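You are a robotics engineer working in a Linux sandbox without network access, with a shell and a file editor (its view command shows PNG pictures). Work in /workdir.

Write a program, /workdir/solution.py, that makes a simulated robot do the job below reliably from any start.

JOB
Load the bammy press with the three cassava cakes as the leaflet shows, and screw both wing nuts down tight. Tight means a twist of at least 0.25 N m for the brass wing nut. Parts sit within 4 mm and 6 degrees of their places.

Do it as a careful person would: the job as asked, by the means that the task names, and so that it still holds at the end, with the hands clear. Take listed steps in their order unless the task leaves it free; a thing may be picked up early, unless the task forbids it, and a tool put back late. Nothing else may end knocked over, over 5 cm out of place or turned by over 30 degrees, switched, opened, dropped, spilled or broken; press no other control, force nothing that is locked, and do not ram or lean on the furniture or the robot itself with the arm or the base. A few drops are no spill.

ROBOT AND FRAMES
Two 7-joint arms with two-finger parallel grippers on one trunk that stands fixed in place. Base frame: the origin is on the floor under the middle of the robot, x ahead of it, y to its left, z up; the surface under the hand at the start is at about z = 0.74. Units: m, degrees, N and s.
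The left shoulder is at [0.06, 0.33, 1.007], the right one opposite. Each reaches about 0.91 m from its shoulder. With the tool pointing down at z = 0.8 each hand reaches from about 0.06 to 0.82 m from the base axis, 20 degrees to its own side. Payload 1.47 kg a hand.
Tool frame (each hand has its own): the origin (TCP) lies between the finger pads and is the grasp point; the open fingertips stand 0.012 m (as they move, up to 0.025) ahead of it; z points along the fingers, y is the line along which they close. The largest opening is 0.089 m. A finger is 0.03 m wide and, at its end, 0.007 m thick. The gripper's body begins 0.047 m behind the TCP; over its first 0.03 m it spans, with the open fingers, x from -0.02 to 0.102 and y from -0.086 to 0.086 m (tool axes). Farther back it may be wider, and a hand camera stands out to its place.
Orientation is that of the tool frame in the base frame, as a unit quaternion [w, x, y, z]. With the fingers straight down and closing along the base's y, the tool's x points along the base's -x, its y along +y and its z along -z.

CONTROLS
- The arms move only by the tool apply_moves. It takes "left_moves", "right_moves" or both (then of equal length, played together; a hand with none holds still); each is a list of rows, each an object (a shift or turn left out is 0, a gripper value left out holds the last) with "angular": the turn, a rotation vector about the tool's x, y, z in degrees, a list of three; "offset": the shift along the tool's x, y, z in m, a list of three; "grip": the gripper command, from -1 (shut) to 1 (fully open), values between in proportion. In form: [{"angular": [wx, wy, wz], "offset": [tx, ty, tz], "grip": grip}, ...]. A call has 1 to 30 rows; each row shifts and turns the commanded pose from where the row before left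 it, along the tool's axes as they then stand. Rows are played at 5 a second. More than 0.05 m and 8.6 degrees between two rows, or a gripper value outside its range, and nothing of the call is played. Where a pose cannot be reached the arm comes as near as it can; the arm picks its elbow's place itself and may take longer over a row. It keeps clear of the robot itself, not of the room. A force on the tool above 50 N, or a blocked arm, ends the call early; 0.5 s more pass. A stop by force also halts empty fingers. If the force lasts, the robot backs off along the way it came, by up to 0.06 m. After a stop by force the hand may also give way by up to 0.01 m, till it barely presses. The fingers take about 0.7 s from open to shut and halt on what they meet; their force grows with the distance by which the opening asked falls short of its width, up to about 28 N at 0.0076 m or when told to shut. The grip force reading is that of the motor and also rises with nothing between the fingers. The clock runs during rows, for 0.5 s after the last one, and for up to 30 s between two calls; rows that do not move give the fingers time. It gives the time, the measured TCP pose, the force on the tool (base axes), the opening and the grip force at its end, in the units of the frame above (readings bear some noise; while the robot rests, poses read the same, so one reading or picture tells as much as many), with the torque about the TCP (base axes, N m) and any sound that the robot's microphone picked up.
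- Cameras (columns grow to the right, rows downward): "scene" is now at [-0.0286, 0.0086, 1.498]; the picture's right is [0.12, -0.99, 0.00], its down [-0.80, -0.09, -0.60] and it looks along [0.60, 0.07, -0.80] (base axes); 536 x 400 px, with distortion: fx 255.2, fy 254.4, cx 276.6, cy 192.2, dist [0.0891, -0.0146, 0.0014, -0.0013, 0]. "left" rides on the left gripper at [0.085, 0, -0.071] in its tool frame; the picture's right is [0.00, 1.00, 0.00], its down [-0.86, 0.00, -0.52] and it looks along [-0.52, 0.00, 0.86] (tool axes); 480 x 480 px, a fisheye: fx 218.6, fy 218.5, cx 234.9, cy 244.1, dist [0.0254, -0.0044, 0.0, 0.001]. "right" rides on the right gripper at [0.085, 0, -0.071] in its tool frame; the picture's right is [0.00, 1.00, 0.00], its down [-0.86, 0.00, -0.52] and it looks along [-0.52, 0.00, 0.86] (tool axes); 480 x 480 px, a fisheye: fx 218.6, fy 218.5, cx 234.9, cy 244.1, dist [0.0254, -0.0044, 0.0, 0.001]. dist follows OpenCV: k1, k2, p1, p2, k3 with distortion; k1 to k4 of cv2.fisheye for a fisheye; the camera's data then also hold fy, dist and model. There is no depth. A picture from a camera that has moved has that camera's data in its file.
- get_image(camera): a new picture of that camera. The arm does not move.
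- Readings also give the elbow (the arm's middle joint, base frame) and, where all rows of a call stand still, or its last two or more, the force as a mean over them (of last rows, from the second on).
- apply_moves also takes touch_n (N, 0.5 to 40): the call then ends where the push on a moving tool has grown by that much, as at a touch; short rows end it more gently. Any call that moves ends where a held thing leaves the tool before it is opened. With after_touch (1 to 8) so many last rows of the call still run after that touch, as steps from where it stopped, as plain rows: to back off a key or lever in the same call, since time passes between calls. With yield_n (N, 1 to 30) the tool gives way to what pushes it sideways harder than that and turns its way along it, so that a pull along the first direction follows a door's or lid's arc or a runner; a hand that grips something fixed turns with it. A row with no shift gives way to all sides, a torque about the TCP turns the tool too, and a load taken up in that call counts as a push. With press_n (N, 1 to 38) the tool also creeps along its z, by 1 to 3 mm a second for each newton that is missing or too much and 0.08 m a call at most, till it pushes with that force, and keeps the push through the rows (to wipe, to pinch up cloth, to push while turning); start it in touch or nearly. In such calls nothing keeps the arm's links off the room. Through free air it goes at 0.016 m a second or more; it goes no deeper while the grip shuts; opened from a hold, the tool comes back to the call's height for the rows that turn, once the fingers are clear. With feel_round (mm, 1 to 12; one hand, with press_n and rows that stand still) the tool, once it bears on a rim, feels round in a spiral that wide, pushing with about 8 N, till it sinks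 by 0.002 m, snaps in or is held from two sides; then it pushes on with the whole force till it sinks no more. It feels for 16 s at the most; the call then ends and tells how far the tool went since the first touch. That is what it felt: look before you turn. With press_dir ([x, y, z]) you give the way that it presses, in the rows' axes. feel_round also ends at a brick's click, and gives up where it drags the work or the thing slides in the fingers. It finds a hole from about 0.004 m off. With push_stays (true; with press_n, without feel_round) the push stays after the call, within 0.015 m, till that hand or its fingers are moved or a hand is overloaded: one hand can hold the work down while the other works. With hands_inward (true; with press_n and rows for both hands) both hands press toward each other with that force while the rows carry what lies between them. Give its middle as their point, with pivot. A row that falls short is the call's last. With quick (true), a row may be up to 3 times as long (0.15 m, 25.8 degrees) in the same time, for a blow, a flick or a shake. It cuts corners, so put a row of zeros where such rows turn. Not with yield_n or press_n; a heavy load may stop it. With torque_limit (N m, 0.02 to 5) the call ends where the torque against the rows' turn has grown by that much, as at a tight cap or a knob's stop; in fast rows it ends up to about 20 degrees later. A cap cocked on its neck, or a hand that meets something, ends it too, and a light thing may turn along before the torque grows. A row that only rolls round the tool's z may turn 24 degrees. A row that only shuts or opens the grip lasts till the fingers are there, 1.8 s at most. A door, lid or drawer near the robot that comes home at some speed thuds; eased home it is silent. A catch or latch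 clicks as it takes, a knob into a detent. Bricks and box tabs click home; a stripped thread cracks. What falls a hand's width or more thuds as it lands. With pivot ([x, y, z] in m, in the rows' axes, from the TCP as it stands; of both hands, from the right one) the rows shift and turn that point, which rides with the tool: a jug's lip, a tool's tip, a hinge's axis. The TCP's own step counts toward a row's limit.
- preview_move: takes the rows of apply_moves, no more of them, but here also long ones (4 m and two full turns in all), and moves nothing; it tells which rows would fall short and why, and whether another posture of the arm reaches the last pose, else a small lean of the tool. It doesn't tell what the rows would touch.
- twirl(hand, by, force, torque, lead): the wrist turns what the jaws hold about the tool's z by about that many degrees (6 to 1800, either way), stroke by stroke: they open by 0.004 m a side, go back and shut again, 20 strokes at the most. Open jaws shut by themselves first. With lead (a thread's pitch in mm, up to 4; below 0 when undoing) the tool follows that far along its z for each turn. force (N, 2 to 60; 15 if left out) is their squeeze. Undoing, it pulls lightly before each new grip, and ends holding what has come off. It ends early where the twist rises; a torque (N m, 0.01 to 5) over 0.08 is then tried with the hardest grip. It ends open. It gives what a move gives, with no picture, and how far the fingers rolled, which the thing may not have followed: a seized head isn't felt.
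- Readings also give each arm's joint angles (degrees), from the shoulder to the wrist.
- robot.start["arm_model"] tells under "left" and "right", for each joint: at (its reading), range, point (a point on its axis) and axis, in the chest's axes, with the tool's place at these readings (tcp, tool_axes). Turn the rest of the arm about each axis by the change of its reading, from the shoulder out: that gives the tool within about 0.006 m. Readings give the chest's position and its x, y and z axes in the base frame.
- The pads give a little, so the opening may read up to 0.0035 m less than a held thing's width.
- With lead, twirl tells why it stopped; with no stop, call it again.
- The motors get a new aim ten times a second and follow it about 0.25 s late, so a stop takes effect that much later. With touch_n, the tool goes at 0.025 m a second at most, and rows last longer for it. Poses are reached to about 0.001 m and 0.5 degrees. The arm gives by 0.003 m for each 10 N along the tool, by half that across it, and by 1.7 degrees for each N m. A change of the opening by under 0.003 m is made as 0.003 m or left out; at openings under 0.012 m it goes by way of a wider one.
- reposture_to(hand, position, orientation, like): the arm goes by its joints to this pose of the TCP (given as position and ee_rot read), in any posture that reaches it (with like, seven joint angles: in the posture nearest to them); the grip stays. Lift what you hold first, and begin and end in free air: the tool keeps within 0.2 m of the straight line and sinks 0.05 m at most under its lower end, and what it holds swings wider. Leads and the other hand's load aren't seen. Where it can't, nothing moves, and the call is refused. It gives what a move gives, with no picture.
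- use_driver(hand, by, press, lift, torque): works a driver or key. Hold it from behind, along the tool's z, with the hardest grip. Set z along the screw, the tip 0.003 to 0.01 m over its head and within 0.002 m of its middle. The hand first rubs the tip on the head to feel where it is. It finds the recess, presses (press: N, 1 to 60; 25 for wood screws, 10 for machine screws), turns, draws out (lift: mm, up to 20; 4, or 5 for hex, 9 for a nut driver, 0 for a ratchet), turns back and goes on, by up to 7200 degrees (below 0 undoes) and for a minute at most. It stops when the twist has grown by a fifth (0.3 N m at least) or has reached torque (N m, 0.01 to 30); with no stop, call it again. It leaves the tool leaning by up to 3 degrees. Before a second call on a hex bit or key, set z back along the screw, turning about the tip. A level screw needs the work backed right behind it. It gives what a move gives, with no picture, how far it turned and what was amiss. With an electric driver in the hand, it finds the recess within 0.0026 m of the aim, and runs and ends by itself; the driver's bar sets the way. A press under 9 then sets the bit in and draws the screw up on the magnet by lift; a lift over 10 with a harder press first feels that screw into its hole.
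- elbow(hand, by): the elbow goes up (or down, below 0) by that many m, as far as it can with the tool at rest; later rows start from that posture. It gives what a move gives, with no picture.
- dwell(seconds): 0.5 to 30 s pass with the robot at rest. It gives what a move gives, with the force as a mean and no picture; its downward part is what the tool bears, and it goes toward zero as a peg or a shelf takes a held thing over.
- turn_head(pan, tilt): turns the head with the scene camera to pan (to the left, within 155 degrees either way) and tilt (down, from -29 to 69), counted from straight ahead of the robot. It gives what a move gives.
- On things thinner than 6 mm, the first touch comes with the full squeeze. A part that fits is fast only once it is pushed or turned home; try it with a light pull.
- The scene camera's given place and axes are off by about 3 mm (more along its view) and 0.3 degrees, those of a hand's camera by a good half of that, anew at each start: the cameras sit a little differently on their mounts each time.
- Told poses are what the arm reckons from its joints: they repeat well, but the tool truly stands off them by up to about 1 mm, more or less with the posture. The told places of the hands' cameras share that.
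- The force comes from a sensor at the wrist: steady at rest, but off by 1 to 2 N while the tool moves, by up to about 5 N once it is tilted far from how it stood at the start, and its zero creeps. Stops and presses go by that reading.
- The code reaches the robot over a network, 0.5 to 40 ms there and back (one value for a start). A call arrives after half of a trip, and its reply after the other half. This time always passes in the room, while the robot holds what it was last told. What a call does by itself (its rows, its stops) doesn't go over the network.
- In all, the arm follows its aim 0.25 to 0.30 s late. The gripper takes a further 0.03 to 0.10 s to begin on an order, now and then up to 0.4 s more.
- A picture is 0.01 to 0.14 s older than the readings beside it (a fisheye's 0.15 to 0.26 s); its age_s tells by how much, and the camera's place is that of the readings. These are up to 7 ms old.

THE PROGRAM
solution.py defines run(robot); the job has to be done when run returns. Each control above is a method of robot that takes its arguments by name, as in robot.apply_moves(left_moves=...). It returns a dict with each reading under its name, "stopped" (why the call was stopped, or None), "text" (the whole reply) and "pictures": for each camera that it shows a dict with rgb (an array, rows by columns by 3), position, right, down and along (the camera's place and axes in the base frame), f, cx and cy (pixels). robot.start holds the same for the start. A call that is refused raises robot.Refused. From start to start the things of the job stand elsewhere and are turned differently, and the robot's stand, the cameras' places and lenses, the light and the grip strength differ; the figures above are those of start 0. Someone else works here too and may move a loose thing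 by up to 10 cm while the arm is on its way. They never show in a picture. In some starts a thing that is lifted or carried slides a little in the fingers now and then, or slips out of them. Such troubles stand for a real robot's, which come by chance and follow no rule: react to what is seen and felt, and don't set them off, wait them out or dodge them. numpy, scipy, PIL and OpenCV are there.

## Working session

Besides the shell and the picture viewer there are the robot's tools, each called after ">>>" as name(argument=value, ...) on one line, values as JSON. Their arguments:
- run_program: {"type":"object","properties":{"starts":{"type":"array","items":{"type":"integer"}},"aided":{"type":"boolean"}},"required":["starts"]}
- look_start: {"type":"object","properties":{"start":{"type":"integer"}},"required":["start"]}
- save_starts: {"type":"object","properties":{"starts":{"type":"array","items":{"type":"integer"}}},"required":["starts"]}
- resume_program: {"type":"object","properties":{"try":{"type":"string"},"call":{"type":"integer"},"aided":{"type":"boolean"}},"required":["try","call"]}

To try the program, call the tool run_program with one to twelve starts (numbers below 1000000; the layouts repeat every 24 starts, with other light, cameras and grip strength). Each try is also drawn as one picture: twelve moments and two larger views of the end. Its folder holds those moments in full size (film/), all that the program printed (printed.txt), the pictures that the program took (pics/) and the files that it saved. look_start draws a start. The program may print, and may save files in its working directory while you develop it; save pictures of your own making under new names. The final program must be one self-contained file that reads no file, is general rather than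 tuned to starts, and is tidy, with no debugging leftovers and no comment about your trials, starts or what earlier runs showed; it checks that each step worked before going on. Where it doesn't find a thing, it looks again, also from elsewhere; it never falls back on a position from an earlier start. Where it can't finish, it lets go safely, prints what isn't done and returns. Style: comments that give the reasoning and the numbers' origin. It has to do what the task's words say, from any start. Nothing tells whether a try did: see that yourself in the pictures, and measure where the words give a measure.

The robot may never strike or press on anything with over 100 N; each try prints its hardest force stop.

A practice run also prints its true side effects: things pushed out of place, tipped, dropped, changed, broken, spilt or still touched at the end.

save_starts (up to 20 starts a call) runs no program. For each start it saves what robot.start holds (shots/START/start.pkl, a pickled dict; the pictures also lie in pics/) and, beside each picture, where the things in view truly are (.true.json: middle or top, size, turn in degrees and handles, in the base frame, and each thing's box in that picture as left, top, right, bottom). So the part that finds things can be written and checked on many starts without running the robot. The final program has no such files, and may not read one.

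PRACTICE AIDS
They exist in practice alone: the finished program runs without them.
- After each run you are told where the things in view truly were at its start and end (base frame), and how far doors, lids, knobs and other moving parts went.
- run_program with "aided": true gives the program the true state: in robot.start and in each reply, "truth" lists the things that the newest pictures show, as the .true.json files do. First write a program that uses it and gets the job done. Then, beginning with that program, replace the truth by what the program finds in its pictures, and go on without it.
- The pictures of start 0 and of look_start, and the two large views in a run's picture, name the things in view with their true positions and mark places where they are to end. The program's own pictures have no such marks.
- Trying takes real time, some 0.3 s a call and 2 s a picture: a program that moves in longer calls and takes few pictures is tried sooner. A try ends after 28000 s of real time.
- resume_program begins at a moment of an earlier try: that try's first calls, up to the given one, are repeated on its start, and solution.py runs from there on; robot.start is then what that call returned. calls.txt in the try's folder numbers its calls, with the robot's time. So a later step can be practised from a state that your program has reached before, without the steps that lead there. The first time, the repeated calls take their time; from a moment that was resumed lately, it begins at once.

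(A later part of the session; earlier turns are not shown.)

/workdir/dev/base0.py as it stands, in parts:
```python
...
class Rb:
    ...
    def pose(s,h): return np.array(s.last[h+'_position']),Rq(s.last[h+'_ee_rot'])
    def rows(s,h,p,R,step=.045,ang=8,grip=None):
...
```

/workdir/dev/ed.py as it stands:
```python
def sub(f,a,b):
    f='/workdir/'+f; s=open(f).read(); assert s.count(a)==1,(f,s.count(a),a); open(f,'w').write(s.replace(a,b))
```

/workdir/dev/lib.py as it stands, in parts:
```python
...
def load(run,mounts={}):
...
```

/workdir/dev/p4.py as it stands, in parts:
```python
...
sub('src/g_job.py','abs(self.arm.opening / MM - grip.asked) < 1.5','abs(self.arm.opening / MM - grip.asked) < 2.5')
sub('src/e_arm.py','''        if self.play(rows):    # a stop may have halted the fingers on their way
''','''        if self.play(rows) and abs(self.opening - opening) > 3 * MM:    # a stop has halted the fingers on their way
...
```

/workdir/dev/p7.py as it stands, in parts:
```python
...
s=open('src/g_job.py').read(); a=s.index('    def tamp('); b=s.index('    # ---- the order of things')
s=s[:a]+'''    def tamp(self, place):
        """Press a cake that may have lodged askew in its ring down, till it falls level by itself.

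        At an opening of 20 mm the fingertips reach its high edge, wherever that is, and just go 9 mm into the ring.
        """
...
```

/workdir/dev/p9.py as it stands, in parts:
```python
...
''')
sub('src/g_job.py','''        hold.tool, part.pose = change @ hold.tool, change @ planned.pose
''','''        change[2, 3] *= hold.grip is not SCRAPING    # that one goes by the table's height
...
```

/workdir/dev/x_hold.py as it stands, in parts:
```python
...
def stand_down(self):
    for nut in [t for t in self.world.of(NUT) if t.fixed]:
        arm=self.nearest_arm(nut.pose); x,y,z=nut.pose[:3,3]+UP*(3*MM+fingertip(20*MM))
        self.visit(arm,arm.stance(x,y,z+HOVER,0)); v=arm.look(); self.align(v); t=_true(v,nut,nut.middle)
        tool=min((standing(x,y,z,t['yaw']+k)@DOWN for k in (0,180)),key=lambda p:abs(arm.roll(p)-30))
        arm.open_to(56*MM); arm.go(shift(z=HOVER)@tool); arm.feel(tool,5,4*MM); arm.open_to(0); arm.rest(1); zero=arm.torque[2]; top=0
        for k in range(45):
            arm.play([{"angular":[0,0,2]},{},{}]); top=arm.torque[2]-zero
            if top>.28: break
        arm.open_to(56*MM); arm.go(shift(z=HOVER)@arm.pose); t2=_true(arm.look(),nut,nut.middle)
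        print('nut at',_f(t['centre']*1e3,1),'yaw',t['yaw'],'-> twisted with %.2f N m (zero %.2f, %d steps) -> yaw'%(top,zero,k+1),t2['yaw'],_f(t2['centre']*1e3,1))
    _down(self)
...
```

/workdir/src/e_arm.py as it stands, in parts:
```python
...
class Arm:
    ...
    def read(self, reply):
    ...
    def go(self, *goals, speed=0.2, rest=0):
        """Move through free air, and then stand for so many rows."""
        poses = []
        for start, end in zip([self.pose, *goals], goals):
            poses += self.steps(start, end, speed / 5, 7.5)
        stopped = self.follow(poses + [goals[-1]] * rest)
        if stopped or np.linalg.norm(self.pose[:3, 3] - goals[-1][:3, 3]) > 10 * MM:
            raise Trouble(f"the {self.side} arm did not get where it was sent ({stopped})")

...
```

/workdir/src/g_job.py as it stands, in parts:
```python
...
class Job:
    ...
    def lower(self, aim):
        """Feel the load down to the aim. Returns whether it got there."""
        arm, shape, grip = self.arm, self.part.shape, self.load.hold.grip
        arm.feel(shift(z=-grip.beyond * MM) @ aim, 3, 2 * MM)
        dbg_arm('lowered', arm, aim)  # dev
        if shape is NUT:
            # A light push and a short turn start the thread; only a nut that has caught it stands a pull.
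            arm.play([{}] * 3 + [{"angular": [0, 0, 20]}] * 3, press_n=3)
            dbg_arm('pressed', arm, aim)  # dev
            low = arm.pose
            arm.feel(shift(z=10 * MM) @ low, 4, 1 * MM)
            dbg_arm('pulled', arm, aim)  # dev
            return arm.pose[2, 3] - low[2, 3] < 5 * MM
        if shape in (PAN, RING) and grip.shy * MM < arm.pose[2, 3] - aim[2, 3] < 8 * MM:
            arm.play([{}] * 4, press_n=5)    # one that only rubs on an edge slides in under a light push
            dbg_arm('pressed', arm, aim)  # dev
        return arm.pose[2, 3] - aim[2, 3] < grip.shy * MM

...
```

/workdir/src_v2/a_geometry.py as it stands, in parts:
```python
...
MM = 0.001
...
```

```bash
cd /workdir; sed -i "s/_f(t\['centre'\]\*1e3,1)/t['centre']/; s/_f(t2\['centre'\]\*1e3,1)/t2['centre']/" dev/x_hold.py; python - <<'E'
import glob,json,numpy as np
L=[l.split() for l in open('runs/039_start240/calls.txt')]
files=[f for f in sorted(glob.glob('runs/039_start240/pics/*.json')) if 'scene' not in f and not f.split('/')[-1].startswith('000')]
k=0; seq=''
for n,t,_,name in L:
    if name=='get_image':
        p=json.load(open(files[k])); 
        if 300<float(t)<800: print(k,n,t,seq,files[k].split('/')[-1],np.round(p['position'],3))
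        k+=1; seq=''
    else: seq+=name[0]
E
grep -n -B12 -A22 "did not get round" runs/040_start240/debug.txt | cut -c1-200
```

```text
45 209 304.3 aaaad 243_left.json [0.589 0.285 0.953]
46 215 312.9 arrad 249_right.json [ 0.446 -0.301  0.961]
47 219 316.8 aad 253_right.json [ 0.446 -0.3    0.886]
48 227 326.1 aaaadad 262_right.json [ 0.446 -0.301  0.864]
49 230 333.9 ad 265_right.json [0.589 0.204 0.932]
50 236 340.2 aaaad 272_right.json [0.59  0.203 0.954]
51 241 347.0 arad 277_right.json [ 0.756 -0.259  0.96 ]
52 245 351.6 aad 281_right.json [ 0.756 -0.262  0.887]
53 253 362.4 aaaadad 290_right.json [ 0.757 -0.261  0.864]
54 257 371.1 aad 294_right.json [0.589 0.128 0.934]
55 263 378.3 aaaad 301_right.json [0.589 0.128 0.954]
56 269 388.8 arrad 307_left.json [0.484 0.07  0.974]
57 273 392.6 aad 311_left.json [0.484 0.069 0.9  ]
58 279 399.7 aaaad 318_left.json [0.484 0.069 0.881]
59 282 404.6 ad 321_left.json [0.59  0.284 0.948]
60 288 412.1 aaaad 327_left.json [0.59  0.283 0.958]
61 294 421.7 arrad 334_right.json [ 0.766 -0.186  0.977]
62 298 425.8 aad 338_right.json [ 0.766 -0.183  0.902]
63 304 433.6 aaaad 344_right.json [ 0.765 -0.182  0.88 ]
64 308 442.6 aad 349_right.json [0.591 0.204 0.949]
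65 314 450.3 aaaad 355_right.json [0.589 0.204 0.958]
66 319 455.9 arad 360_right.json [ 0.655 -0.334  0.976]
67 323 459.8 aad 364_right.json [ 0.654 -0.337  0.902]
68 329 467.0 aaaad 371_right.json [ 0.655 -0.337  0.881]
69 332 474.8 ad 374_right.json [0.591 0.128 0.947]
70 338 482.0 aaaad 380_right.json [0.589 0.128 0.958]
71 344 491.1 arrad 387_left.json [0.7   0.02  0.956]
72 348 496.3 aad 391_left.json [0.7   0.02  0.881]
73 354 504.9 aaaad 397_left.json [0.7   0.02  0.861]
74 357 509.8 ad 400_left.json [0.468 0.038 0.961]
75 363 521.4 aaaad 407_left.json [0.588 0.037 0.983]
76 368 528.6 arad 412_left.json [0.767 0.423 0.957]
77 372 532.6 aad 416_left.json [0.769 0.423 0.883]
78 378 539.6 aaaad 422_left.json [0.77  0.424 0.862]
79 381 545.6 ad 426_left.json [0.598 0.355 0.995]
80 389 557.7 aaaaaad 434_left.json [0.598 0.355 0.995]
81 397 570.1 aaaaaad 442_left.json [0.598 0.355 0.996]
82 405 582.4 aaaaaad 451_left.json [0.598 0.355 0.997]
83 413 595.3 aaaaaad 459_left.json [0.597 0.355 0.997]
84 421 607.4 aaaaaad 468_left.json [0.598 0.355 0.996]
85 502 737.4 aaaaaaaaaaaaaaaaaaaaaaaaaaaaaaaaaaaaaaaaaaaaaaaaaaaaaaaaaaaaaaaaaaaaaaaaaaaarrad 552_right.json [ 0.799 -0.08   0.981]
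86 506 741.2 aad 556_right.json [ 0.828 -0.075  0.912]
87 512 748.4 aaaad 563_right.json [ 0.847 -0.072  0.897]
88 521 765.5 aaaaarad 572_right.json [ 0.775 -0.126  0.958]
89 525 769.5 aad 576_right.json [ 0.773 -0.131  0.884]
90 531 776.7 aaaad 582_right.json [ 0.773 -0.131  0.862]
91 534 783.5 ad 585_right.json [ 0.521 -0.085  0.938]
92 541 792.6 aaarad 593_right.json [ 0.556 -0.232  1.001]
93 546 799.7 arad 598_right.json [ 0.501 -0.083  1.001]
206-   over #315 t 451 w 24.0 sq 27.9 F 0.0 0.0 -0.1 T 0.00 0.01 0.00 err 0.2 -0.1 0.3 | 0.2 -0.0 0.4  
207-   lowered #316 t 454 w 24.0 sq 27.5 F 0.3 -0.1 0.0 T 0.02 0.04 0.01 err 0.3 0.1 1.2 | 0.2 -0.0 -0.1  
208-      pic 65 advance right #320 t=457
209-   align 0.98 155 [-0.08 -0.11]
210-   seated? 0.77 off [-2.03  0.35 -0.  ] -0.6 free 0.81 [-2.43  0.39 -1.41] lean 1.2
211-   seated plunger 589.3 119.7 818.8 yaw 89.4 lean 0 | err 0.3 -0.3 -0.2 yaw -112 tilt 0
212-== plunger [ 0.61 -0.41  0.74] right square lean 0 cost 0.1 456.6
213-      pic 66 examine right #325 t=462
214-   measured 0.77 plunger 610.2 -406.4 762.8 yaw 0.6 lean 0 | err 0.2 0.6 -0.2 yaw -11 tilt 0
215-      pic 67 examine right #329 t=466
216-   measured 0.84 plunger 610.1 -406.7 762.8 yaw 1.0 lean 0 | err 0.1 0.3 -0.2 yaw -11 tilt 0
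217-   down #331 t 470 w 39.6 sq 0.1 F 1.0 -0.4 0.2 T 0.06 0.13 0.01 err -0.3 0.1 -0.9 | -0.1 -0.3 -0.1  
218:!! TROUBLE the fingers did not get round the plunger
219-      pic 68 look_round right #339 t=481
220-      pic 69 look_round right #344 t=488
221-      found plunger [ 0.69 -0.35  0.76] lean 0
222-== plunger [ 0.69 -0.35  0.74] right square lean 0 cost 0.0 488.2
223-      pic 70 examine right #349 t=493
224-   measured 0.75 plunger 687.4 -352.8 762.8 yaw -0.1 lean 0 | err -0.6 1.2 -0.2 yaw -6 tilt 0
225-      pic 71 examine right #353 t=497
226-   measured 0.83 plunger 687.3 -353.4 762.8 yaw 0.1 lean 0 | err -0.7 0.6 -0.2 yaw -6 tilt 0
227-   down #355 t 501 w 39.9 sq 0.0 F 0.1 -0.4 -0.2 T 0.05 0.01 0.01 err -0.5 -0.6 0.2 | 0.1 -0.1 -0.0  
228-   shut #356 t 502 w 24.0 sq 28.8 F 0.2 -0.2 -0.2 T 0.03 0.03 0.01 err -0.6 -0.5 0.1 | 0.1 -0.1 -0.0  
229-      pic 72 take right #359 t=504
230-   held 0.95 seen-thought 0.0 1.0 0.2 | -0.0 0.0 0.0 | true-thought 0.5 1.5 -0.0 tilt 0 w 24.0 sq 27.7
231-      pic 73 insert right #363 t=514
232-   held 0.82 seen-thought 0.0 -0.1 -0.5 | 0.0 0.0 -0.0 | true-thought -0.7 -1.2 -0.7 tilt 0 w 24.0 sq 27.9
233-   align 1.00 81 [-0.14 -0.  ]
234-   over #364 t 516 w 24.0 sq 27.9 F 0.5 -0.1 0.2 T 0.02 0.06 0.01 err -0.5 -0.9 0.0 | 0.1 0.2 -0.2  
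235-   lowered #365 t 518 w 24.0 sq 27.3 F -0.2 -0.8 -0.1 T 0.04 0.01 0.01 err 0.1 0.7 0.5 | 0.1 0.1 -0.2  
236-      pic 74 advance right #369 t=521
237-   align 0.99 90 [ 0.04 -0.45]
238-   seated? 0.81 off [-1.18 -0.43 -0.  ] -0.1 free 0.89 [-2.7  -0.21 -1.39] lean 0.5
239-   seated plunger 590.6 45.3 818.8 yaw 89.8 lean 0 | err 0.6 -0.7 -0.2 yaw 25 tilt 0
240-== bar [0.7  0.1  0.74] left square lean 0 cost 0.4 422.8
```

```bash
cd /workdir; python - <<'E'
import glob,json,numpy as np
for run in sorted(glob.glob('runs/03[49]_start*')):
    L=[l.split() for l in open(run+'/calls.txt')]
    files=[f for f in sorted(glob.glob(run+'/pics/*.json')) if 'scene' not in f and not f.split('/')[-1].startswith('000')]
    k=0; seq=''; rows=[]
    for n,t,_,name in L:
        if name=='get_image':
            p=json.load(open(files[k])); rows.append((k,n,t,seq,files[k].split('/')[-1],np.array(p['position']))); k+=1; seq=''
        else: seq+=name[0]
    if run.endswith('039_start240'):
        for r in rows[90:]: print(*r[:5],r[5].round(3))
    # repeated looks from the same spot = retries of an insertion
    out=[];c=0
    for a,b in zip(rows,rows[1:]):
        if np.linalg.norm(a[5]-b[5])<.006 and 'r' not in b[3] and len(b[3])<9: c+=1
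        elif c: out.append('%d@%s %s z%.2f'%(c,a[2],a[4][4],a[5][2])); c=0
    if c: out.append('%d@end z%.2f'%(c,b[5][2]))
    print(run[5:],out)
E
for r in 240 238 242; do grep -A7 "insert" runs/040_start$r/debug.txt | grep -B6 pulled | grep -E "held|pulled|lowered" | cut -c1-170; done
```

```text
034_start208 ['8@651.3 l z0.93']
034_start209 []
034_start210 []
034_start211 ['1@201.7 l z0.93', '4@485.3 r z0.95']
034_start212 []
034_start213 []
034_start214 ['4@292.1 l z0.92', '1@656.9 l z0.96']
034_start215 ['2@175.4 l z0.92']
034_start216 ['1@192.4 l z0.93', '1@273.3 l z0.90', '5@628.8 l z1.00', '2@end z0.99']
034_start217 []
034_start218 ['2@507.6 l z0.95', '2@end z0.99']
034_start219 ['1@266.1 l z0.92', '1@292.6 l z0.91']
039_start232 []
039_start233 ['2@161.2 l z0.92', '1@559.4 l z0.96']
039_start234 ['1@284.4 l z0.93', '5@712.5 l z0.99']
039_start235 ['1@193.5 l z0.93']
039_start236 ['7@293.7 r z0.92']
039_start237 ['2@181.1 l z0.92', '1@576.5 l z0.96']
039_start238 ['5@433.7 l z0.92', '1@756.4 l z0.96']
039_start239 ['1@624.9 r z0.96']
90 531 776.7 aaaad 582_right.json [ 0.773 -0.131  0.862]
91 534 783.5 ad 585_right.json [ 0.521 -0.085  0.938]
92 541 792.6 aaarad 593_right.json [ 0.556 -0.232  1.001]
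93 546 799.7 arad 598_right.json [ 0.501 -0.083  1.001]
94 551 805.1 arad 603_right.json [ 0.479 -0.135  0.97 ]
95 555 809.0 aad 607_right.json [ 0.479 -0.135  0.896]
96 561 816.1 aaaad 613_right.json [ 0.478 -0.135  0.875]
97 564 820.9 ad 616_right.json [0.546 0.043 1.002]
98 571 830.8 aaaaad 624_right.json [0.632 0.044 0.981]
99 577 839.6 aarad 630_right.json [ 0.596 -0.114  1.001]
100 582 846.8 arad 635_right.json [0.625 0.048 1.001]
101 587 867.8 arad 640_right.json [0.548 0.044 1.016]
039_start240 ['1@205.4 l z0.93', '5@607.4 l z1.00']
039_start241 []
039_start242 []
039_start243 ['5@503.7 r z0.95', '5@end z1.00']
   held 0.75 seen-thought -0.0 -0.6 2.1 | 0.0 0.0 -0.0 | true-thought 0.4 -0.1 0.8 tilt 0 w 18.4 sq 28.0
   lowered #464 t 658 w 18.4 sq 27.5 F 0.1 0.0 0.0 T 0.03 -0.02 0.01 err 0.3 0.3 3.7 | -0.0 -0.3 -0.1 stopped in row 6 (left hand): the force on the too 
   pulled #466 t 662 w 18.4 sq 28.1 F -0.2 -0.1 -0.6 T 0.04 -0.04 0.00 err 0.4 0.6 11.7 | 0.0 0.2 59.9  
   held 0.75 seen-thought 0.0 -0.1 -0.4 | 0.0 0.0 -0.0 | true-thought 0.7 -0.5 -1.6 tilt 0 w 18.4 sq 27.5
   lowered #472 t 670 w 18.4 sq 28.0 F -0.2 -0.6 -0.2 T 0.02 0.01 0.01 err -0.1 -0.7 3.7 | 0.2 -0.1 0.1 stopped in row 5 (left hand): the force on the too 
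   pulled #474 t 674 w 16.8 sq 28.2 F -0.7 -0.9 -0.8 T -0.02 0.05 -0.03 err -0.9 -1.1 2.8 | -0.0 -0.2 59.9 stopped in row 7 (left hand): the force on the too 
   held 0.67 seen-thought -0.0 -0.9 -1.9 | 0.0 -0.0 0.0 | true-thought -2.2 -1.7 -0.6 tilt 1 w 18.0 sq 27.5
   lowered #601 t 859 w 18.0 sq 28.1 F 0.7 2.4 0.3 T 0.08 0.06 0.02 err -0.3 1.3 2.1 | -0.1 0.2 -0.1 stopped in row 6 (right hand): the force on the to 
   pulled #603 t 862 w 17.7 sq 27.4 F 2.8 2.8 0.6 T 0.14 -0.05 0.02 err 0.6 1.1 2.3 | -0.4 0.5 59.9 stopped in row 3 (right hand): the force on the to 
   held 0.81 seen-thought 0.0 -0.3 0.3 | 0.0 0.0 0.0 | true-thought 1.2 0.6 0.1 tilt 0 w 18.0 sq 27.2
   lowered #482 t 691 w 17.7 sq 26.9 F -0.3 -0.4 0.1 T -0.01 -0.08 0.00 err 0.4 -0.9 0.5 | 0.3 -0.0 0.2 stopped in row 7 (left hand): the force on the too 
   pulled #484 t 694 w 17.7 sq 26.7 F -0.1 -0.2 -0.2 T 0.03 0.03 0.01 err -0.1 -0.5 0.3 | 0.3 0.0 60.0 stopped in row 5 (left hand): the force on the too 
   held 0.72 seen-thought -0.0 0.1 -0.3 | -0.0 0.0 -0.0 | true-thought 0.3 0.5 0.3 tilt 1 w 17.7 sq 27.2
   lowered #608 t 872 w 17.1 sq 27.0 F 2.2 1.3 -1.4 T -0.06 -0.07 -0.01 err 1.2 0.4 0.8 | -0.0 0.0 -0.2 stopped in row 7 (right hand): the force on the to 
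   pulled #610 t 876 w 17.1 sq 26.9 F 0.4 1.2 0.2 T -0.07 -0.05 0.04 err -0.3 0.5 0.2 | -0.2 -0.0 60.0 stopped in row 6 (right hand): the force on the to 
   held 0.84 seen-thought 0.0 0.7 1.6 | -0.0 0.0 0.0 | true-thought 0.5 0.7 0.3 tilt 1 w 18.0 sq 24.8
   lowered #484 t 717 w 18.0 sq 24.7 F 0.8 -0.7 0.2 T 0.03 0.12 -0.01 err -0.5 -1.1 -0.9 | -0.2 0.0 -0.1 stopped in row 7 (left hand): the force on the too 
   pulled #486 t 721 w 16.8 sq 24.6 F -2.4 -0.7 -0.1 T 0.05 0.20 0.02 err 0.1 -0.5 1.9 | -0.0 -0.3 59.8 stopped in row 8 (left hand): the force on the too 
   held 0.83 seen-thought -0.0 -0.7 -1.6 | 0.0 -0.0 0.0 | true-thought -2.7 -1.3 0.1 tilt 0 w 18.5 sq 24.8
   lowered #598 t 888 w 18.0 sq 24.7 F 0.5 1.4 -0.8 T 0.07 -0.02 0.00 err -0.6 0.9 4.4 | -0.2 -0.0 -0.3 stopped in row 5 (right hand): the force on the to 
   pulled #600 t 891 w 18.0 sq 25.2 F -1.9 1.8 0.4 T 0.12 0.10 -0.01 err -1.0 1.4 3.2 | 0.2 0.1 59.6 stopped in row 7 (right hand): the force on the to 
```

```bash
cd /workdir; sed -n '528,600p' runs/039_start240/calls.txt | awk '{printf "%s:%s:%s  ", $1,$2,substr($4,1,5)} END {print ""}'; python - <<'E'
import cv2,numpy as np,json
P='runs/039_start240/pics/'
ims=[]
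for n in ('582','585','593','613','616','624','630','640'):
    im=cv2.imread(P+n+'_right.png'); p=json.load(open(P+n+'_right.json'))
    R=np.array([p['right'],p['down'],p['along']]).T
    C=np.array([[0,1,0],[-.86,0,-.52],[-.52,0,.86]]).T
    T=R@np.linalg.inv(C); tcp=np.array(p['position'])-T@np.array([.085,0,-.071])
    print(n,tcp.round(4),T[:,2].round(2),'yaw %.0f'%np.degrees(np.arctan2(T[1,0],T[0,0])))
    im=cv2.resize(im[110:470,60:420],(380,380)); cv2.putText(im,n,(4,16),0,.6,(0,255,255),1); ims.append(im)
cv2.imwrite('v/a.png',np.vstack([np.hstack(ims[:4]),np.hstack(ims[4:])]))
E
```

```text
528:774.5:apply  529:775.7:apply  530:776.7:dwell  531:776.7:get_i  532:782.5:apply  533:783.5:dwell  534:783.5:get_i  535:784.7:apply  536:785.8:apply  537:787.0:apply  538:790.2:repos  539:791.6:apply  540:792.6:dwell  541:792.6:get_i  542:793.8:apply  543:797.3:repos  544:798.7:apply  545:799.7:dwell  546:799.7:get_i  547:801.5:apply  548:802.5:repos  549:804.0:apply  550:805.1:dwell  551:805.1:get_i  552:806.2:apply  553:808.0:apply  554:809.0:dwell  555:809.0:get_i  556:809.9:apply  557:812.9:apply  558:814.0:apply  559:815.1:apply  560:816.1:dwell  561:816.1:get_i  562:819.9:apply  563:820.9:dwell  564:820.9:get_i  565:822.7:apply  566:824.6:apply  567:826.3:apply  568:828.9:apply  569:829.8:apply  570:830.8:dwell  571:830.8:get_i  572:832.3:apply  573:833.6:apply  574:837.2:repos  575:838.6:apply  576:839.6:dwell  577:839.6:get_i  578:840.8:apply  579:844.4:repos  580:845.8:apply  581:846.8:dwell  582:846.8:get_i  583:863.8:apply  584:865.6:repos  585:866.8:apply  586:867.8:dwell  587:867.8:get_i  588:869.0:apply  589:871.9:apply  590:873.0:apply  591:875.8:apply  592:877.3:apply  593:879.7:apply  594:880.4:apply  595:881.5:apply  596:883.9:apply  597:885.0:apply  598:887.5:apply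  599:888.3:apply  600:889.4:apply  
582 [ 0.6967 -0.0945  0.7921] [-0.01  0.   -1.  ] yaw -26
585 [ 0.5011 -0.1671  0.8679] [-0. -0. -1.] yaw 76
593 [ 0.5011 -0.1679  0.9307] [ 0.  0. -1.] yaw -49
613 [ 0.4692 -0.2193  0.8046] [-0.  0. -1.] yaw 84
616 [ 0.589  -0.0301  0.9306] [ 0.01  0.01 -0.99] yaw 120
624 [ 0.5891 -0.0289  0.9105] [-0.01  0.   -0.99] yaw 60
630 [ 0.588  -0.0298  0.9303] [-0.    0.   -0.99] yaw -85
640 [ 0.5895 -0.0297  0.9454] [ 0.  0. -1.] yaw 120
```

View /workdir/v/a.png

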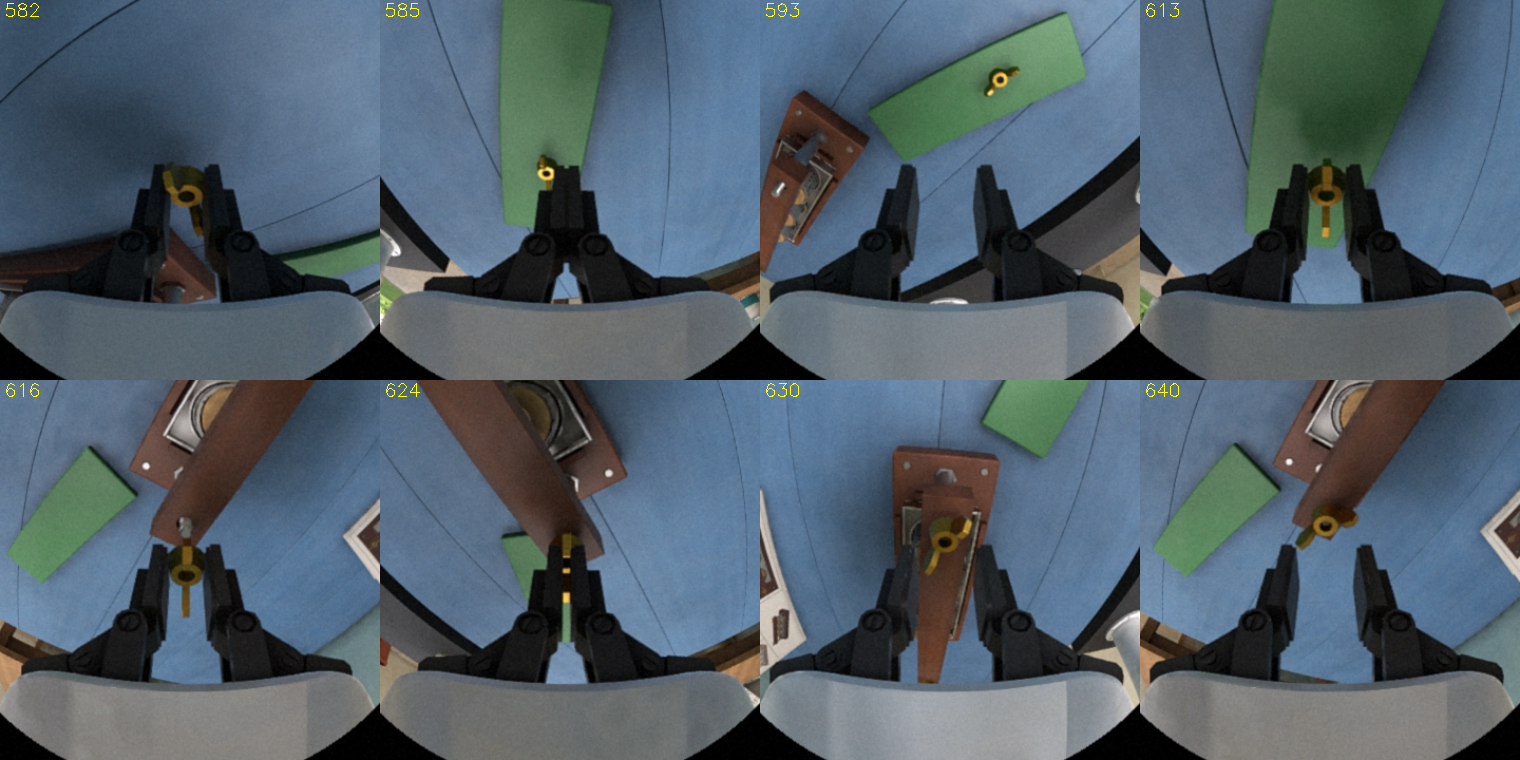

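```bash
cd /workdir; cat > solution.py <<'E'
def run(robot):
    def show(tag, r):
        print(tag, {k: r[k] for k in r if k.startswith('right_') and 'joint' not in k and 'elbow' not in k}, r.get('stopped'))
    show('after the pull', robot.start)
    show('rest', robot.dwell(seconds=0.5))
    for k in range(3):
        show('up 5', robot.apply_moves(right_moves=[{"offset": [0, 0, -0.005]}]))
    show('open', robot.apply_moves(right_moves=[{"grip": -0.32}]))
    show('rest', robot.dwell(seconds=0.5))
E
```

```text
(no output)
```

>>> resume_program(try="039_start240", call=568, aided=true)

```text
start 240: the program ran to its end; ended at 835 s after 6 calls; force stops 0; side effects: none; picture: runs/041_start240/film.png
truly, at the start (base frame, m): drip pan middle [0.484, 0.473, 0.749], turned -19.0 degrees; pierced ring middle [0.731, 0.635, 0.759], turned 31.0 degrees; cassava cake middle [0.485, -0.184, 0.763], turned -124.0 degrees; wooden plunger middle [0.41, 0.026, 0.763], turned 43.0 degrees; pierced ring middle [0.731, 0.406, 0.759], turned -16.0 degrees; cassava cake middle [0.363, -0.275, 0.751], turned -43.0 degrees; wooden plunger middle [0.69, -0.141, 0.763], turned 129.0 degrees; pierced ring middle [0.503, 0.205, 0.759], turned 124.0 degrees; cassava cake middle [0.735, -0.341, 0.751], turned 23.0 degrees; wooden plunger middle [0.61, -0.407, 0.763], turned -11.0 degrees; press bar middle [0.699, 0.102, 0.751], turned -90.0 degrees; brass wing nut middle [0.723, 0.491, 0.752], turned -34.0 degrees; brass wing nut middle [0.798, -0.079, 0.752], turned -146.0 degrees; cassava board middle [0.471, -0.192, 0.746], turned -111.0 degrees
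truly, at the end (base frame, m): drip pan middle [0.589, 0.121, 0.779], turned -90.0 degrees; pierced ring middle [0.589, 0.046, 0.793], turned 105.0 degrees; cassava cake middle [0.59, 0.197, 0.785], turned -63.0 degrees; wooden plunger middle [0.59, 0.197, 0.819], turned 103.0 degrees; pierced ring middle [0.589, 0.198, 0.793], turned -32.0 degrees; cassava cake middle [0.59, 0.119, 0.785], turned 55.0 degrees; wooden plunger middle [0.589, 0.12, 0.819], turned -112.0 degrees; pierced ring middle [0.589, 0.12, 0.793], turned 33.0 degrees; cassava cake middle [0.589, 0.044, 0.785], turned 30.0 degrees; wooden plunger middle [0.589, 0.046, 0.819], turned 18.0 degrees; press bar middle [0.588, 0.119, 0.853], turned -90.0 degrees; brass wing nut middle [0.588, 0.268, 0.876], turned 74.0 degrees; brass wing nut middle [0.588, -0.028, 0.884], turned -121.0 degrees; cassava board middle [0.471, -0.192, 0.746], turned -111.0 degrees
after the pull {'right_position': [0.5879, -0.0287, 0.9067], 'right_ee_rot': [-0.002, 0.868, 0.496, 0.001], 'right_contact_force': [-1.8, -0.6, 1.1], 'right_ft_torque': [0.06, 0.03, 0.0], 'right_gripper_width': 0.0163, 'right_grasp_force': 28.1} stopped in row 10 (right hand): the force on the tool changed by as much as was asked; the commanded pose now lies on the row's line, as far along as the tool got
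rest {'right_position': [0.5879, -0.0288, 0.9067], 'right_ee_rot': [-0.001, 0.868, 0.497, 0.0], 'right_contact_force': [-3.4, -0.3, 2.4], 'right_mean force': [-2.97, -0.36, 1.9], 'right_ft_torque': [0.06, 0.06, -0.01], 'right_gripper_width': 0.0163, 'right_grasp_force': 27.6} None
up 5 {'right_position': [0.5881, -0.0282, 0.9104], 'right_ee_rot': [-0.002, 0.868, 0.497, 0.001], 'right_contact_force': [-1.9, 1.5, 0.3], 'right_ft_torque': [0.09, 0.05, -0.05], 'right_gripper_width': 0.0041, 'right_grasp_force': 26.3} None
up 5 {'right_position': [0.5881, -0.0282, 0.9104], 'right_ee_rot': [-0.002, 0.868, 0.496, 0.001], 'right_contact_force': [2.5, 3.2, -6.9], 'right_ft_torque': [0.17, -0.06, -0.04], 'right_gripper_width': 0.0041, 'right_grasp_force': 25.4} None
up 5 {'right_position': [0.5881, -0.0282, 0.9104], 'right_ee_rot': [-0.002, 0.868, 0.496, 0.0], 'right_contact_force': [5.8, 5.2, -13.9], 'right_ft_torque': [0.22, -0.14, -0.05], 'right_gripper_width': 0.0041, 'right_grasp_force': 26.2} None
open {'right_position': [0.5881, -0.0281, 0.9104], 'right_ee_rot': [-0.001, 0.868, 0.496, 0.0], 'right_contact_force': [0.3, -0.1, 0.5], 'right_mean force': [0.16, -0.13, 0.48], 'right_ft_torque': [0.0, 0.02, -0.01], 'right_gripper_width': 0.0299, 'right_grasp_force': 0.1} None
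rest {'right_position': [0.5881, -0.0281, 0.9104], 'right_ee_rot': [-0.001, 0.868, 0.496, 0.0], 'right_contact_force': [0.0, -0.2, 0.4], 'right_mean force': [0.18, -0.2, 0.56], 'right_ft_torque': [0.02, -0.03, -0.01], 'right_gripper_width': 0.0299, 'right_grasp_force': 0.0} None
```

```bash
cd /workdir; cat > solution.py <<'E'
def run(robot):
    def show(tag, r):
        print(tag, r['right_position'], r['right_contact_force'], r['right_gripper_width'], r['right_joint angles'], r['right_elbow'], r.get('stopped'))
    show('after the pull', robot.start)
    r = robot.apply_moves(right_moves=[{"offset": [0, 0, -0.0085]}] * 2); show('up 17', r); print(r['text'][:900])
    show('rest', robot.dwell(seconds=0.5))
    show('open', robot.apply_moves(right_moves=[{"grip": -0.32}]))
    show('rest', robot.dwell(seconds=0.5))
    r = robot.apply_moves(right_moves=[{"offset": [0, 0, -0.015]}] * 3); show('up 45', r); print(r['text'][:900])
    show('rest', robot.dwell(seconds=0.5))
E
```

```text
(no output)
```

>>> resume_program(try="039_start240", call=568, aided=true)

```text
start 240: the program ran to its end; ended at 835 s after 6 calls; force stops 0; side effects: none; picture: runs/042_start240/film.png
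truly, at the start (base frame, m): drip pan middle [0.484, 0.473, 0.749], turned -19.0 degrees; pierced ring middle [0.731, 0.635, 0.759], turned 31.0 degrees; cassava cake middle [0.485, -0.184, 0.763], turned -124.0 degrees; wooden plunger middle [0.41, 0.026, 0.763], turned 43.0 degrees; pierced ring middle [0.731, 0.406, 0.759], turned -16.0 degrees; cassava cake middle [0.363, -0.275, 0.751], turned -43.0 degrees; wooden plunger middle [0.69, -0.141, 0.763], turned 129.0 degrees; pierced ring middle [0.503, 0.205, 0.759], turned 124.0 degrees; cassava cake middle [0.735, -0.341, 0.751], turned 23.0 degrees; wooden plunger middle [0.61, -0.407, 0.763], turned -11.0 degrees; press bar middle [0.699, 0.102, 0.751], turned -90.0 degrees; brass wing nut middle [0.723, 0.491, 0.752], turned -34.0 degrees; brass wing nut middle [0.798, -0.079, 0.752], turned -146.0 degrees; cassava board middle [0.471, -0.192, 0.746], turned -111.0 degrees
truly, at the end (base frame, m): drip pan middle [0.589, 0.121, 0.779], turned -90.0 degrees; pierced ring middle [0.589, 0.046, 0.793], turned 105.0 degrees; wooden plunger middle [0.59, 0.197, 0.819], turned 103.0 degrees; pierced ring middle [0.589, 0.198, 0.793], turned -32.0 degrees; wooden plunger middle [0.589, 0.12, 0.819], turned -112.0 degrees; pierced ring middle [0.589, 0.12, 0.793], turned 33.0 degrees; wooden plunger middle [0.589, 0.046, 0.819], turned 18.0 degrees; press bar middle [0.588, 0.119, 0.853], turned -90.0 degrees; brass wing nut middle [0.588, 0.268, 0.876], turned 74.0 degrees; brass wing nut middle [0.588, -0.028, 0.884], turned -120.0 degrees; cassava board middle [0.471, -0.192, 0.746], turned -111.0 degrees
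; the commanded pose now lies on the row's line, as far along as the tool got
up 17 [0.5883, -0.0284, 0.9105] [5.0, 4.8, -16.2] 0.0041 [33.4, 29.7, -4.8, 85.9, 2.8, 64.7, -31.7] [0.2219, -0.229, 1.2359] None
t: 829.8
left_position: [0.3603, 0.4998, 0.9992]
left_ee_rot: [0.001, 0.967, 0.256, 0.0]
left_contact_force: [-0.5, 0.0, -0.6]
left_ft_torque: [0.02, -0.08, 0.02]
left_gripper_width: 0.0564
left_grasp_force: 0.0
left_joint angles: [-29.3, -25.6, -0.3, 136.2, 0.0, 69.4, 0.2]
left_elbow: [-0.009, 0.2909, 1.294]
right_position: [0.5883, -0.0284, 0.9105]
right_ee_rot: [-0.002, 0.868, 0.497, -0.002]
right_contact_force: [5.0, 4.8, -16.2]
right_ft_torque: [0.21, -0.16, 0.01]
right_gripper_width: 0.0041
right_grasp_force: 26.2
right_joint angles: [33.4, 29.7, -4.8, 85.9, 2.8, 64.7, -31.7]
right_elbow: [0.2219, -0.229, 1.2359]
right joints allow a turn about the tool's z of: [220.0, -150.0]
chest position: [0.0003, 0.0001, 1.0069]
chest axes: [[1.0, 0.0, -0.0005], [0.0, 1.0, -0.0001], [0.0005, 0.0001, 1.0]]
head pan, tilt: [8.9, 53.8]
rest [0.5883, -0.0283, 0.9105] [5.6, 5.1, -16.4] 0.0041 [33.4, 29.8, -4.8, 85.8, 2.8, 64.8, -31.6] [0.222, -0.229, 1.2351] None
open [0.5884, -0.0283, 0.9106] [0.1, -0.4, -0.1] 0.0299 [33.3, 29.9, -4.7, 85.6, 2.8, 64.9, -31.6] [0.222, -0.2279, 1.2351] None
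rest [0.5884, -0.0283, 0.9105] [-0.1, -0.2, 0.1] 0.0299 [33.3, 29.9, -4.7, 85.6, 2.8, 64.9, -31.6] [0.222, -0.2279, 1.2351] None
up 45 [0.5889, -0.0301, 0.9673] [0.6, -0.5, 0.1] 0.0299 [32.9, 27.5, -4.6, 80.0, 2.2, 72.5, -31.4] [0.215, -0.235, 1.243] None
t: 834.3
left_position: [0.3599, 0.4997, 0.9995]
left_ee_rot: [0.001, 0.967, 0.256, 0.0]
left_contact_force: [-0.3, 0.1, -0.5]
left_ft_torque: [0.01, -0.05, 0.01]
left_gripper_width: 0.0564
left_grasp_force: 0.0
left_joint angles: [-29.3, -25.6, -0.3, 136.2, 0.0, 69.4, 0.2]
left_elbow: [-0.009, 0.2909, 1.294]
right_position: [0.5889, -0.0301, 0.9673]
right_ee_rot: [0.0, 0.867, 0.498, 0.001]
right_contact_force: [0.6, -0.5, 0.1]
right_ft_torque: [0.05, 0.07, -0.01]
right_gripper_width: 0.0299
right_grasp_force: 0.1
right_joint angles: [32.9, 27.5, -4.6, 80.0, 2.2, 72.5, -31.4]
right_elbow: [0.215, -0.235, 1.243]
right joints allow a turn about the tool's z of: [220.0, -150.0]
chest position: [-0.0001, -0.0, 1.0069]
chest axes: [[1.0, 0.0, 0.0], [0.0, 1.0, 0.0], [0.0, 0.0, 1.0]]
head pan, tilt: [8.9, 53.8]
rest [0.5891, -0.03, 0.9675] [0.5, -0.6, 0.4] 0.0299 [33.0, 27.5, -4.6, 79.9, 2.2, 72.5, -31.4] [0.215, -0.235, 1.243] None
```

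```bash
cd /workdir; grep -h "pulled\|pressed" runs/0*/debug.txt | awk '/pressed/{for(i=1;i<=NF;i++) if($i=="err") z=$(i+3)} /pulled/{for(i=1;i<=NF;i++) if($i=="err") printf "%s %.0f\n", (index($0,"stopped")?"stop":"free"), $(i+3)-z}' | sort -k1,1 -k2,2n | uniq -c
python - <<'E'
exec(open('dev/ed.py').read())
sub('src/g_job.py','''            return arm.pose[2, 3] - low[2, 3] < 5 * MM
''','''            return arm.pose[2, 3] - low[2, 3] < 7.5 * MM    # the pads may creep some way up the tapered hub
''')
sub('src/e_arm.py','''did not get where it was sent ({stopped})")''','''did not get where it was sent ({stopped or 'it ended elsewhere'})")''')
E
sh mk.sh; cat dev/resume.py dev/x_hold.py >> solution.py; python -m py_compile solution.py
```

```text
      2 free 0
      1 free 5
      6 free 7
     13 free 8
     13 free 9
     14 free 10
      2 free 11
      1 stop -5
      1 stop -3
      2 stop -2
      2 stop -1
     74 stop 0
      4 stop 1
      6 stop 2
      3 stop 3
      1 stop 4
      1 stop 5
      1 stop 8
      1 stop 9
      1 stop 10
1839 solution.py
```

>>> resume_program(try="039_start240", call=677, aided=true)

```text
start 240: the program ran to its end; ended at 1156 s after 114 calls; force stops 0; side effects: none; picture: runs/043_start240/film.png
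truly, at the start (base frame, m): drip pan middle [0.484, 0.473, 0.749], turned -19.0 degrees; pierced ring middle [0.731, 0.635, 0.759], turned 31.0 degrees; cassava cake middle [0.485, -0.184, 0.763], turned -124.0 degrees; wooden plunger middle [0.41, 0.026, 0.763], turned 43.0 degrees; pierced ring middle [0.731, 0.406, 0.759], turned -16.0 degrees; cassava cake middle [0.363, -0.275, 0.751], turned -43.0 degrees; wooden plunger middle [0.69, -0.141, 0.763], turned 129.0 degrees; pierced ring middle [0.503, 0.205, 0.759], turned 124.0 degrees; cassava cake middle [0.735, -0.341, 0.751], turned 23.0 degrees; wooden plunger middle [0.61, -0.407, 0.763], turned -11.0 degrees; press bar middle [0.699, 0.102, 0.751], turned -90.0 degrees; brass wing nut middle [0.723, 0.491, 0.752], turned -34.0 degrees; brass wing nut middle [0.798, -0.079, 0.752], turned -146.0 degrees; cassava board middle [0.471, -0.192, 0.746], turned -111.0 degrees
truly, at the end (base frame, m): drip pan middle [0.589, 0.121, 0.779], turned -90.0 degrees; pierced ring middle [0.589, 0.046, 0.793], turned 105.0 degrees; wooden plunger middle [0.59, 0.197, 0.819], turned 103.0 degrees; pierced ring middle [0.589, 0.198, 0.793], turned -32.0 degrees; wooden plunger middle [0.589, 0.12, 0.819], turned -112.0 degrees; pierced ring middle [0.589, 0.12, 0.793], turned 33.0 degrees; wooden plunger middle [0.589, 0.046, 0.819], turned 18.0 degrees; press bar middle [0.588, 0.119, 0.853], turned -90.0 degrees; brass wing nut middle [0.588, 0.268, 0.876], turned 74.0 degrees; brass wing nut middle [0.588, -0.028, 0.876], turned -82.0 degrees; cassava board middle [0.471, -0.192, 0.746], turned -111.0 degrees
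The press is loaded and both wing nuts are tight.
nut at [0.588, 0.268, 0.876] yaw 75.0 -> twisted with 0.33 N m (zero 0.01, 12 steps) -> yaw 74.0 [0.588, 0.268, 0.876]
nut at [0.588, -0.028, 0.876] yaw -82.0 -> twisted with 0.33 N m (zero 0.03, 12 steps) -> yaw -82.0 [0.588, -0.028, 0.876]
real time 357 pictures 21
```

```bash
cd /workdir; python - <<'E'
import glob,re
for f in sorted(glob.glob('runs/0*/debug.txt')):
    L=open(f).read().split('\n')
    for i,l in enumerate(L):
        if l.strip().startswith('pulled') and 'pressed' in L[i-1]:
            z=lambda s: float(s.split('err ')[1].split()[2])
            d=z(l)-z(L[i-1]); stop='stopped' in l
            if (stop and d>3.5) or (not stop and d<6.6):
                print(f[5:-10],'travel %.1f'%d)
                for k in L[i-1:i+5]: print('    ',k[:150])
E
```

```text
014_start28 travel 0.1
        pressed #544 t 749 w 18.0 sq 27.8 F -0.5 0.8 5.2 T 0.05 -0.02 0.00 err 0.4 -0.3 8.5 | -0.2 0.1 -0.2  
        pulled #545 t 751 w 18.0 sq 27.8 F 0.1 0.0 0.5 T -0.01 -0.03 0.00 err 0.2 -0.3 8.6 | 0.2 -0.0 -0.2  
           pic 97 insert left #548 t=752
        held 0.79 seen-thought 0.7 -0.1 -0.3 | 0.1 -1.2 0.2 | true-thought -1.8 -0.8 3.0 tilt 0 w 18.0 sq 27.9
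        align 0.98 58 [0.09 0.01]
        over #549 t 754 w 18.0 sq 27.4 F -0.2 0.0 -0.4 T -0.01 -0.05 0.00 err 0.6 -0.2 0.1 | -0.1 0.1 0.0  
014_start28 travel 0.5
        pressed #551 t 756 w 18.0 sq 27.9 F -2.3 1.1 5.9 T 0.06 0.06 0.02 err 0.9 -0.2 8.9 | -0.1 0.2 0.0  
        pulled #552 t 758 w 18.0 sq 27.4 F -0.1 -0.2 -0.2 T 0.02 -0.04 0.00 err 0.3 -0.2 9.4 | -0.1 0.1 0.0  
           pic 98 insert left #555 t=759
        held 0.81 seen-thought -0.1 0.1 -0.2 | -0.0 -1.3 0.3 | true-thought -3.0 -0.4 3.1 tilt 0 w 18.0 sq 28.1
        align 1.00 58 [-0.32 -0.07]
        over #556 t 761 w 18.0 sq 28.2 F -0.1 -0.3 -0.4 T 0.03 -0.04 0.00 err 0.1 -0.1 1.1 | -0.1 0.1 0.0  
020_start80 travel 8.4
        pressed #605 t 842 w 18.9 sq 28.1 F -0.1 1.3 1.9 T 0.06 0.02 0.01 err 0.1 0.8 2.6 | 0.1 0.1 59.8  
        pulled #606 t 845 w 4.1 sq 26.1 F -0.6 -0.1 2.6 T 0.06 0.02 0.04 err 0.0 1.0 11.0 | -0.1 0.1 59.7 stopped in row 11 (right hand): the force on the 
           pic 101 insert right #609 t=847
        held 0.71 seen-thought -0.0 0.0 9.0 | -0.0 0.0 0.0 | true-thought -1.7 -0.7 10.7 tilt 0 w 4.1 sq 25.8
     !! TROUBLE the nut has slipped out
           pic 102 recover right #611 t=848
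020_start86 travel 3.8
        pressed #413 t 570 w 18.5 sq 21.7 F -0.2 -2.5 2.1 T -0.04 -0.02 0.00 err 0.6 -1.3 -0.5 | 0.1 0.1 60.3  
        pulled #414 t 572 w 16.8 sq 21.3 F 0.3 -1.5 0.3 T -0.06 -0.05 -0.03 err 0.2 -1.5 3.3 | -0.0 -0.0 60.4 stopped in row 9 (left hand): the force on th
        stroke 0 #415 t 574 w 16.8 sq 22.2 F -1.5 -1.7 4.9 T -0.10 0.03 0.03 err 0.7 -0.3 2.7 | 0.2 -0.1 0.1  
        stroke 1 #420 t 582 w 18.0 sq 21.6 F -0.4 0.2 2.1 T 0.00 -0.04 -0.01 err 0.8 0.1 -1.1 | 0.1 -0.2 0.1  
        stroke 2 #425 t 589 w 17.5 sq 21.9 F 2.4 1.1 1.8 T -0.03 -0.11 0.03 err 0.7 -0.4 -1.1 | 0.4 0.2 -0.1  
        stroke 3 #430 t 596 w 17.5 sq 21.7 F 1.7 -1.0 2.3 T -0.05 -0.10 0.05 err 0.8 -0.7 -1.1 | 0.2 -0.1 0.1  
029_start147 travel 5.0
        pressed #501 t 712 w 18.7 sq 27.7 F -1.0 0.1 2.3 T 0.05 -0.08 -0.01 err 0.1 -0.2 0.3 | 0.0 0.2 60.1  
        pulled #502 t 715 w 16.8 sq 27.8 F -1.7 -0.3 -0.9 T 0.03 -0.04 0.01 err 0.3 -0.1 5.3 | 0.0 0.2 59.8 stopped in row 11 (left hand): the force on the
     !! TROUBLE the left arm did not get where it was sent (None)
           pic 97 recover left #505 t=717
        held 0.50 seen-thought 0.1 0.0 14.0 | 0.0 0.0 -0.0 | true-thought 0.5 -1.6 12.6 tilt 0 w 4.0 sq 26.2
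     !! TROUBLE the left arm did not get where it was sent (None)
029_start163 travel 8.7
        pressed #545 t 814 w 18.8 sq 22.7 F -3.1 -1.4 2.0 T 0.01 -0.01 0.02 err -0.8 -0.4 0.1 | 0.3 -0.0 60.2  
        pulled #546 t 816 w 4.0 sq 20.3 F 1.2 -0.2 2.7 T 0.02 -0.04 -0.06 err 0.7 0.3 8.8 | 0.2 0.2 60.2 stopped in row 10 (left hand): the force on the to
     !! TROUBLE the left arm did not get where it was sent (None)
           pic 103 recover left #549 t=818
        held 0.74 seen-thought 0.1 0.9 12.7 | -0.0 0.0 0.0 | true-thought 2.3 -0.0 12.3 tilt 0 w 4.0 sq 21.5
     !! TROUBLE the left arm did not get where it was sent (None)
029_start163 travel 9.9
        pressed #711 t 1069 w 19.2 sq 23.0 F -1.4 2.0 3.4 T 0.13 0.03 0.04 err -0.2 0.8 0.8 | -0.3 0.0 60.3  
        pulled #712 t 1072 w 4.0 sq 21.3 F -0.8 2.0 2.8 T 0.11 0.00 0.01 err 0.9 0.6 10.7 | -0.2 0.2 60.3 stopped in row 11 (left hand): the force on the t
     !! TROUBLE the left arm did not get where it was sent (None)
           pic 114 recover left #715 t=1074
        held 0.84 seen-thought 0.0 0.6 9.1 | -0.0 -0.0 0.0 | true-thought 0.4 -0.5 10.7 tilt 0 w 4.0 sq 21.6
     !! TROUBLE the left arm did not get where it was sent (None)
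```

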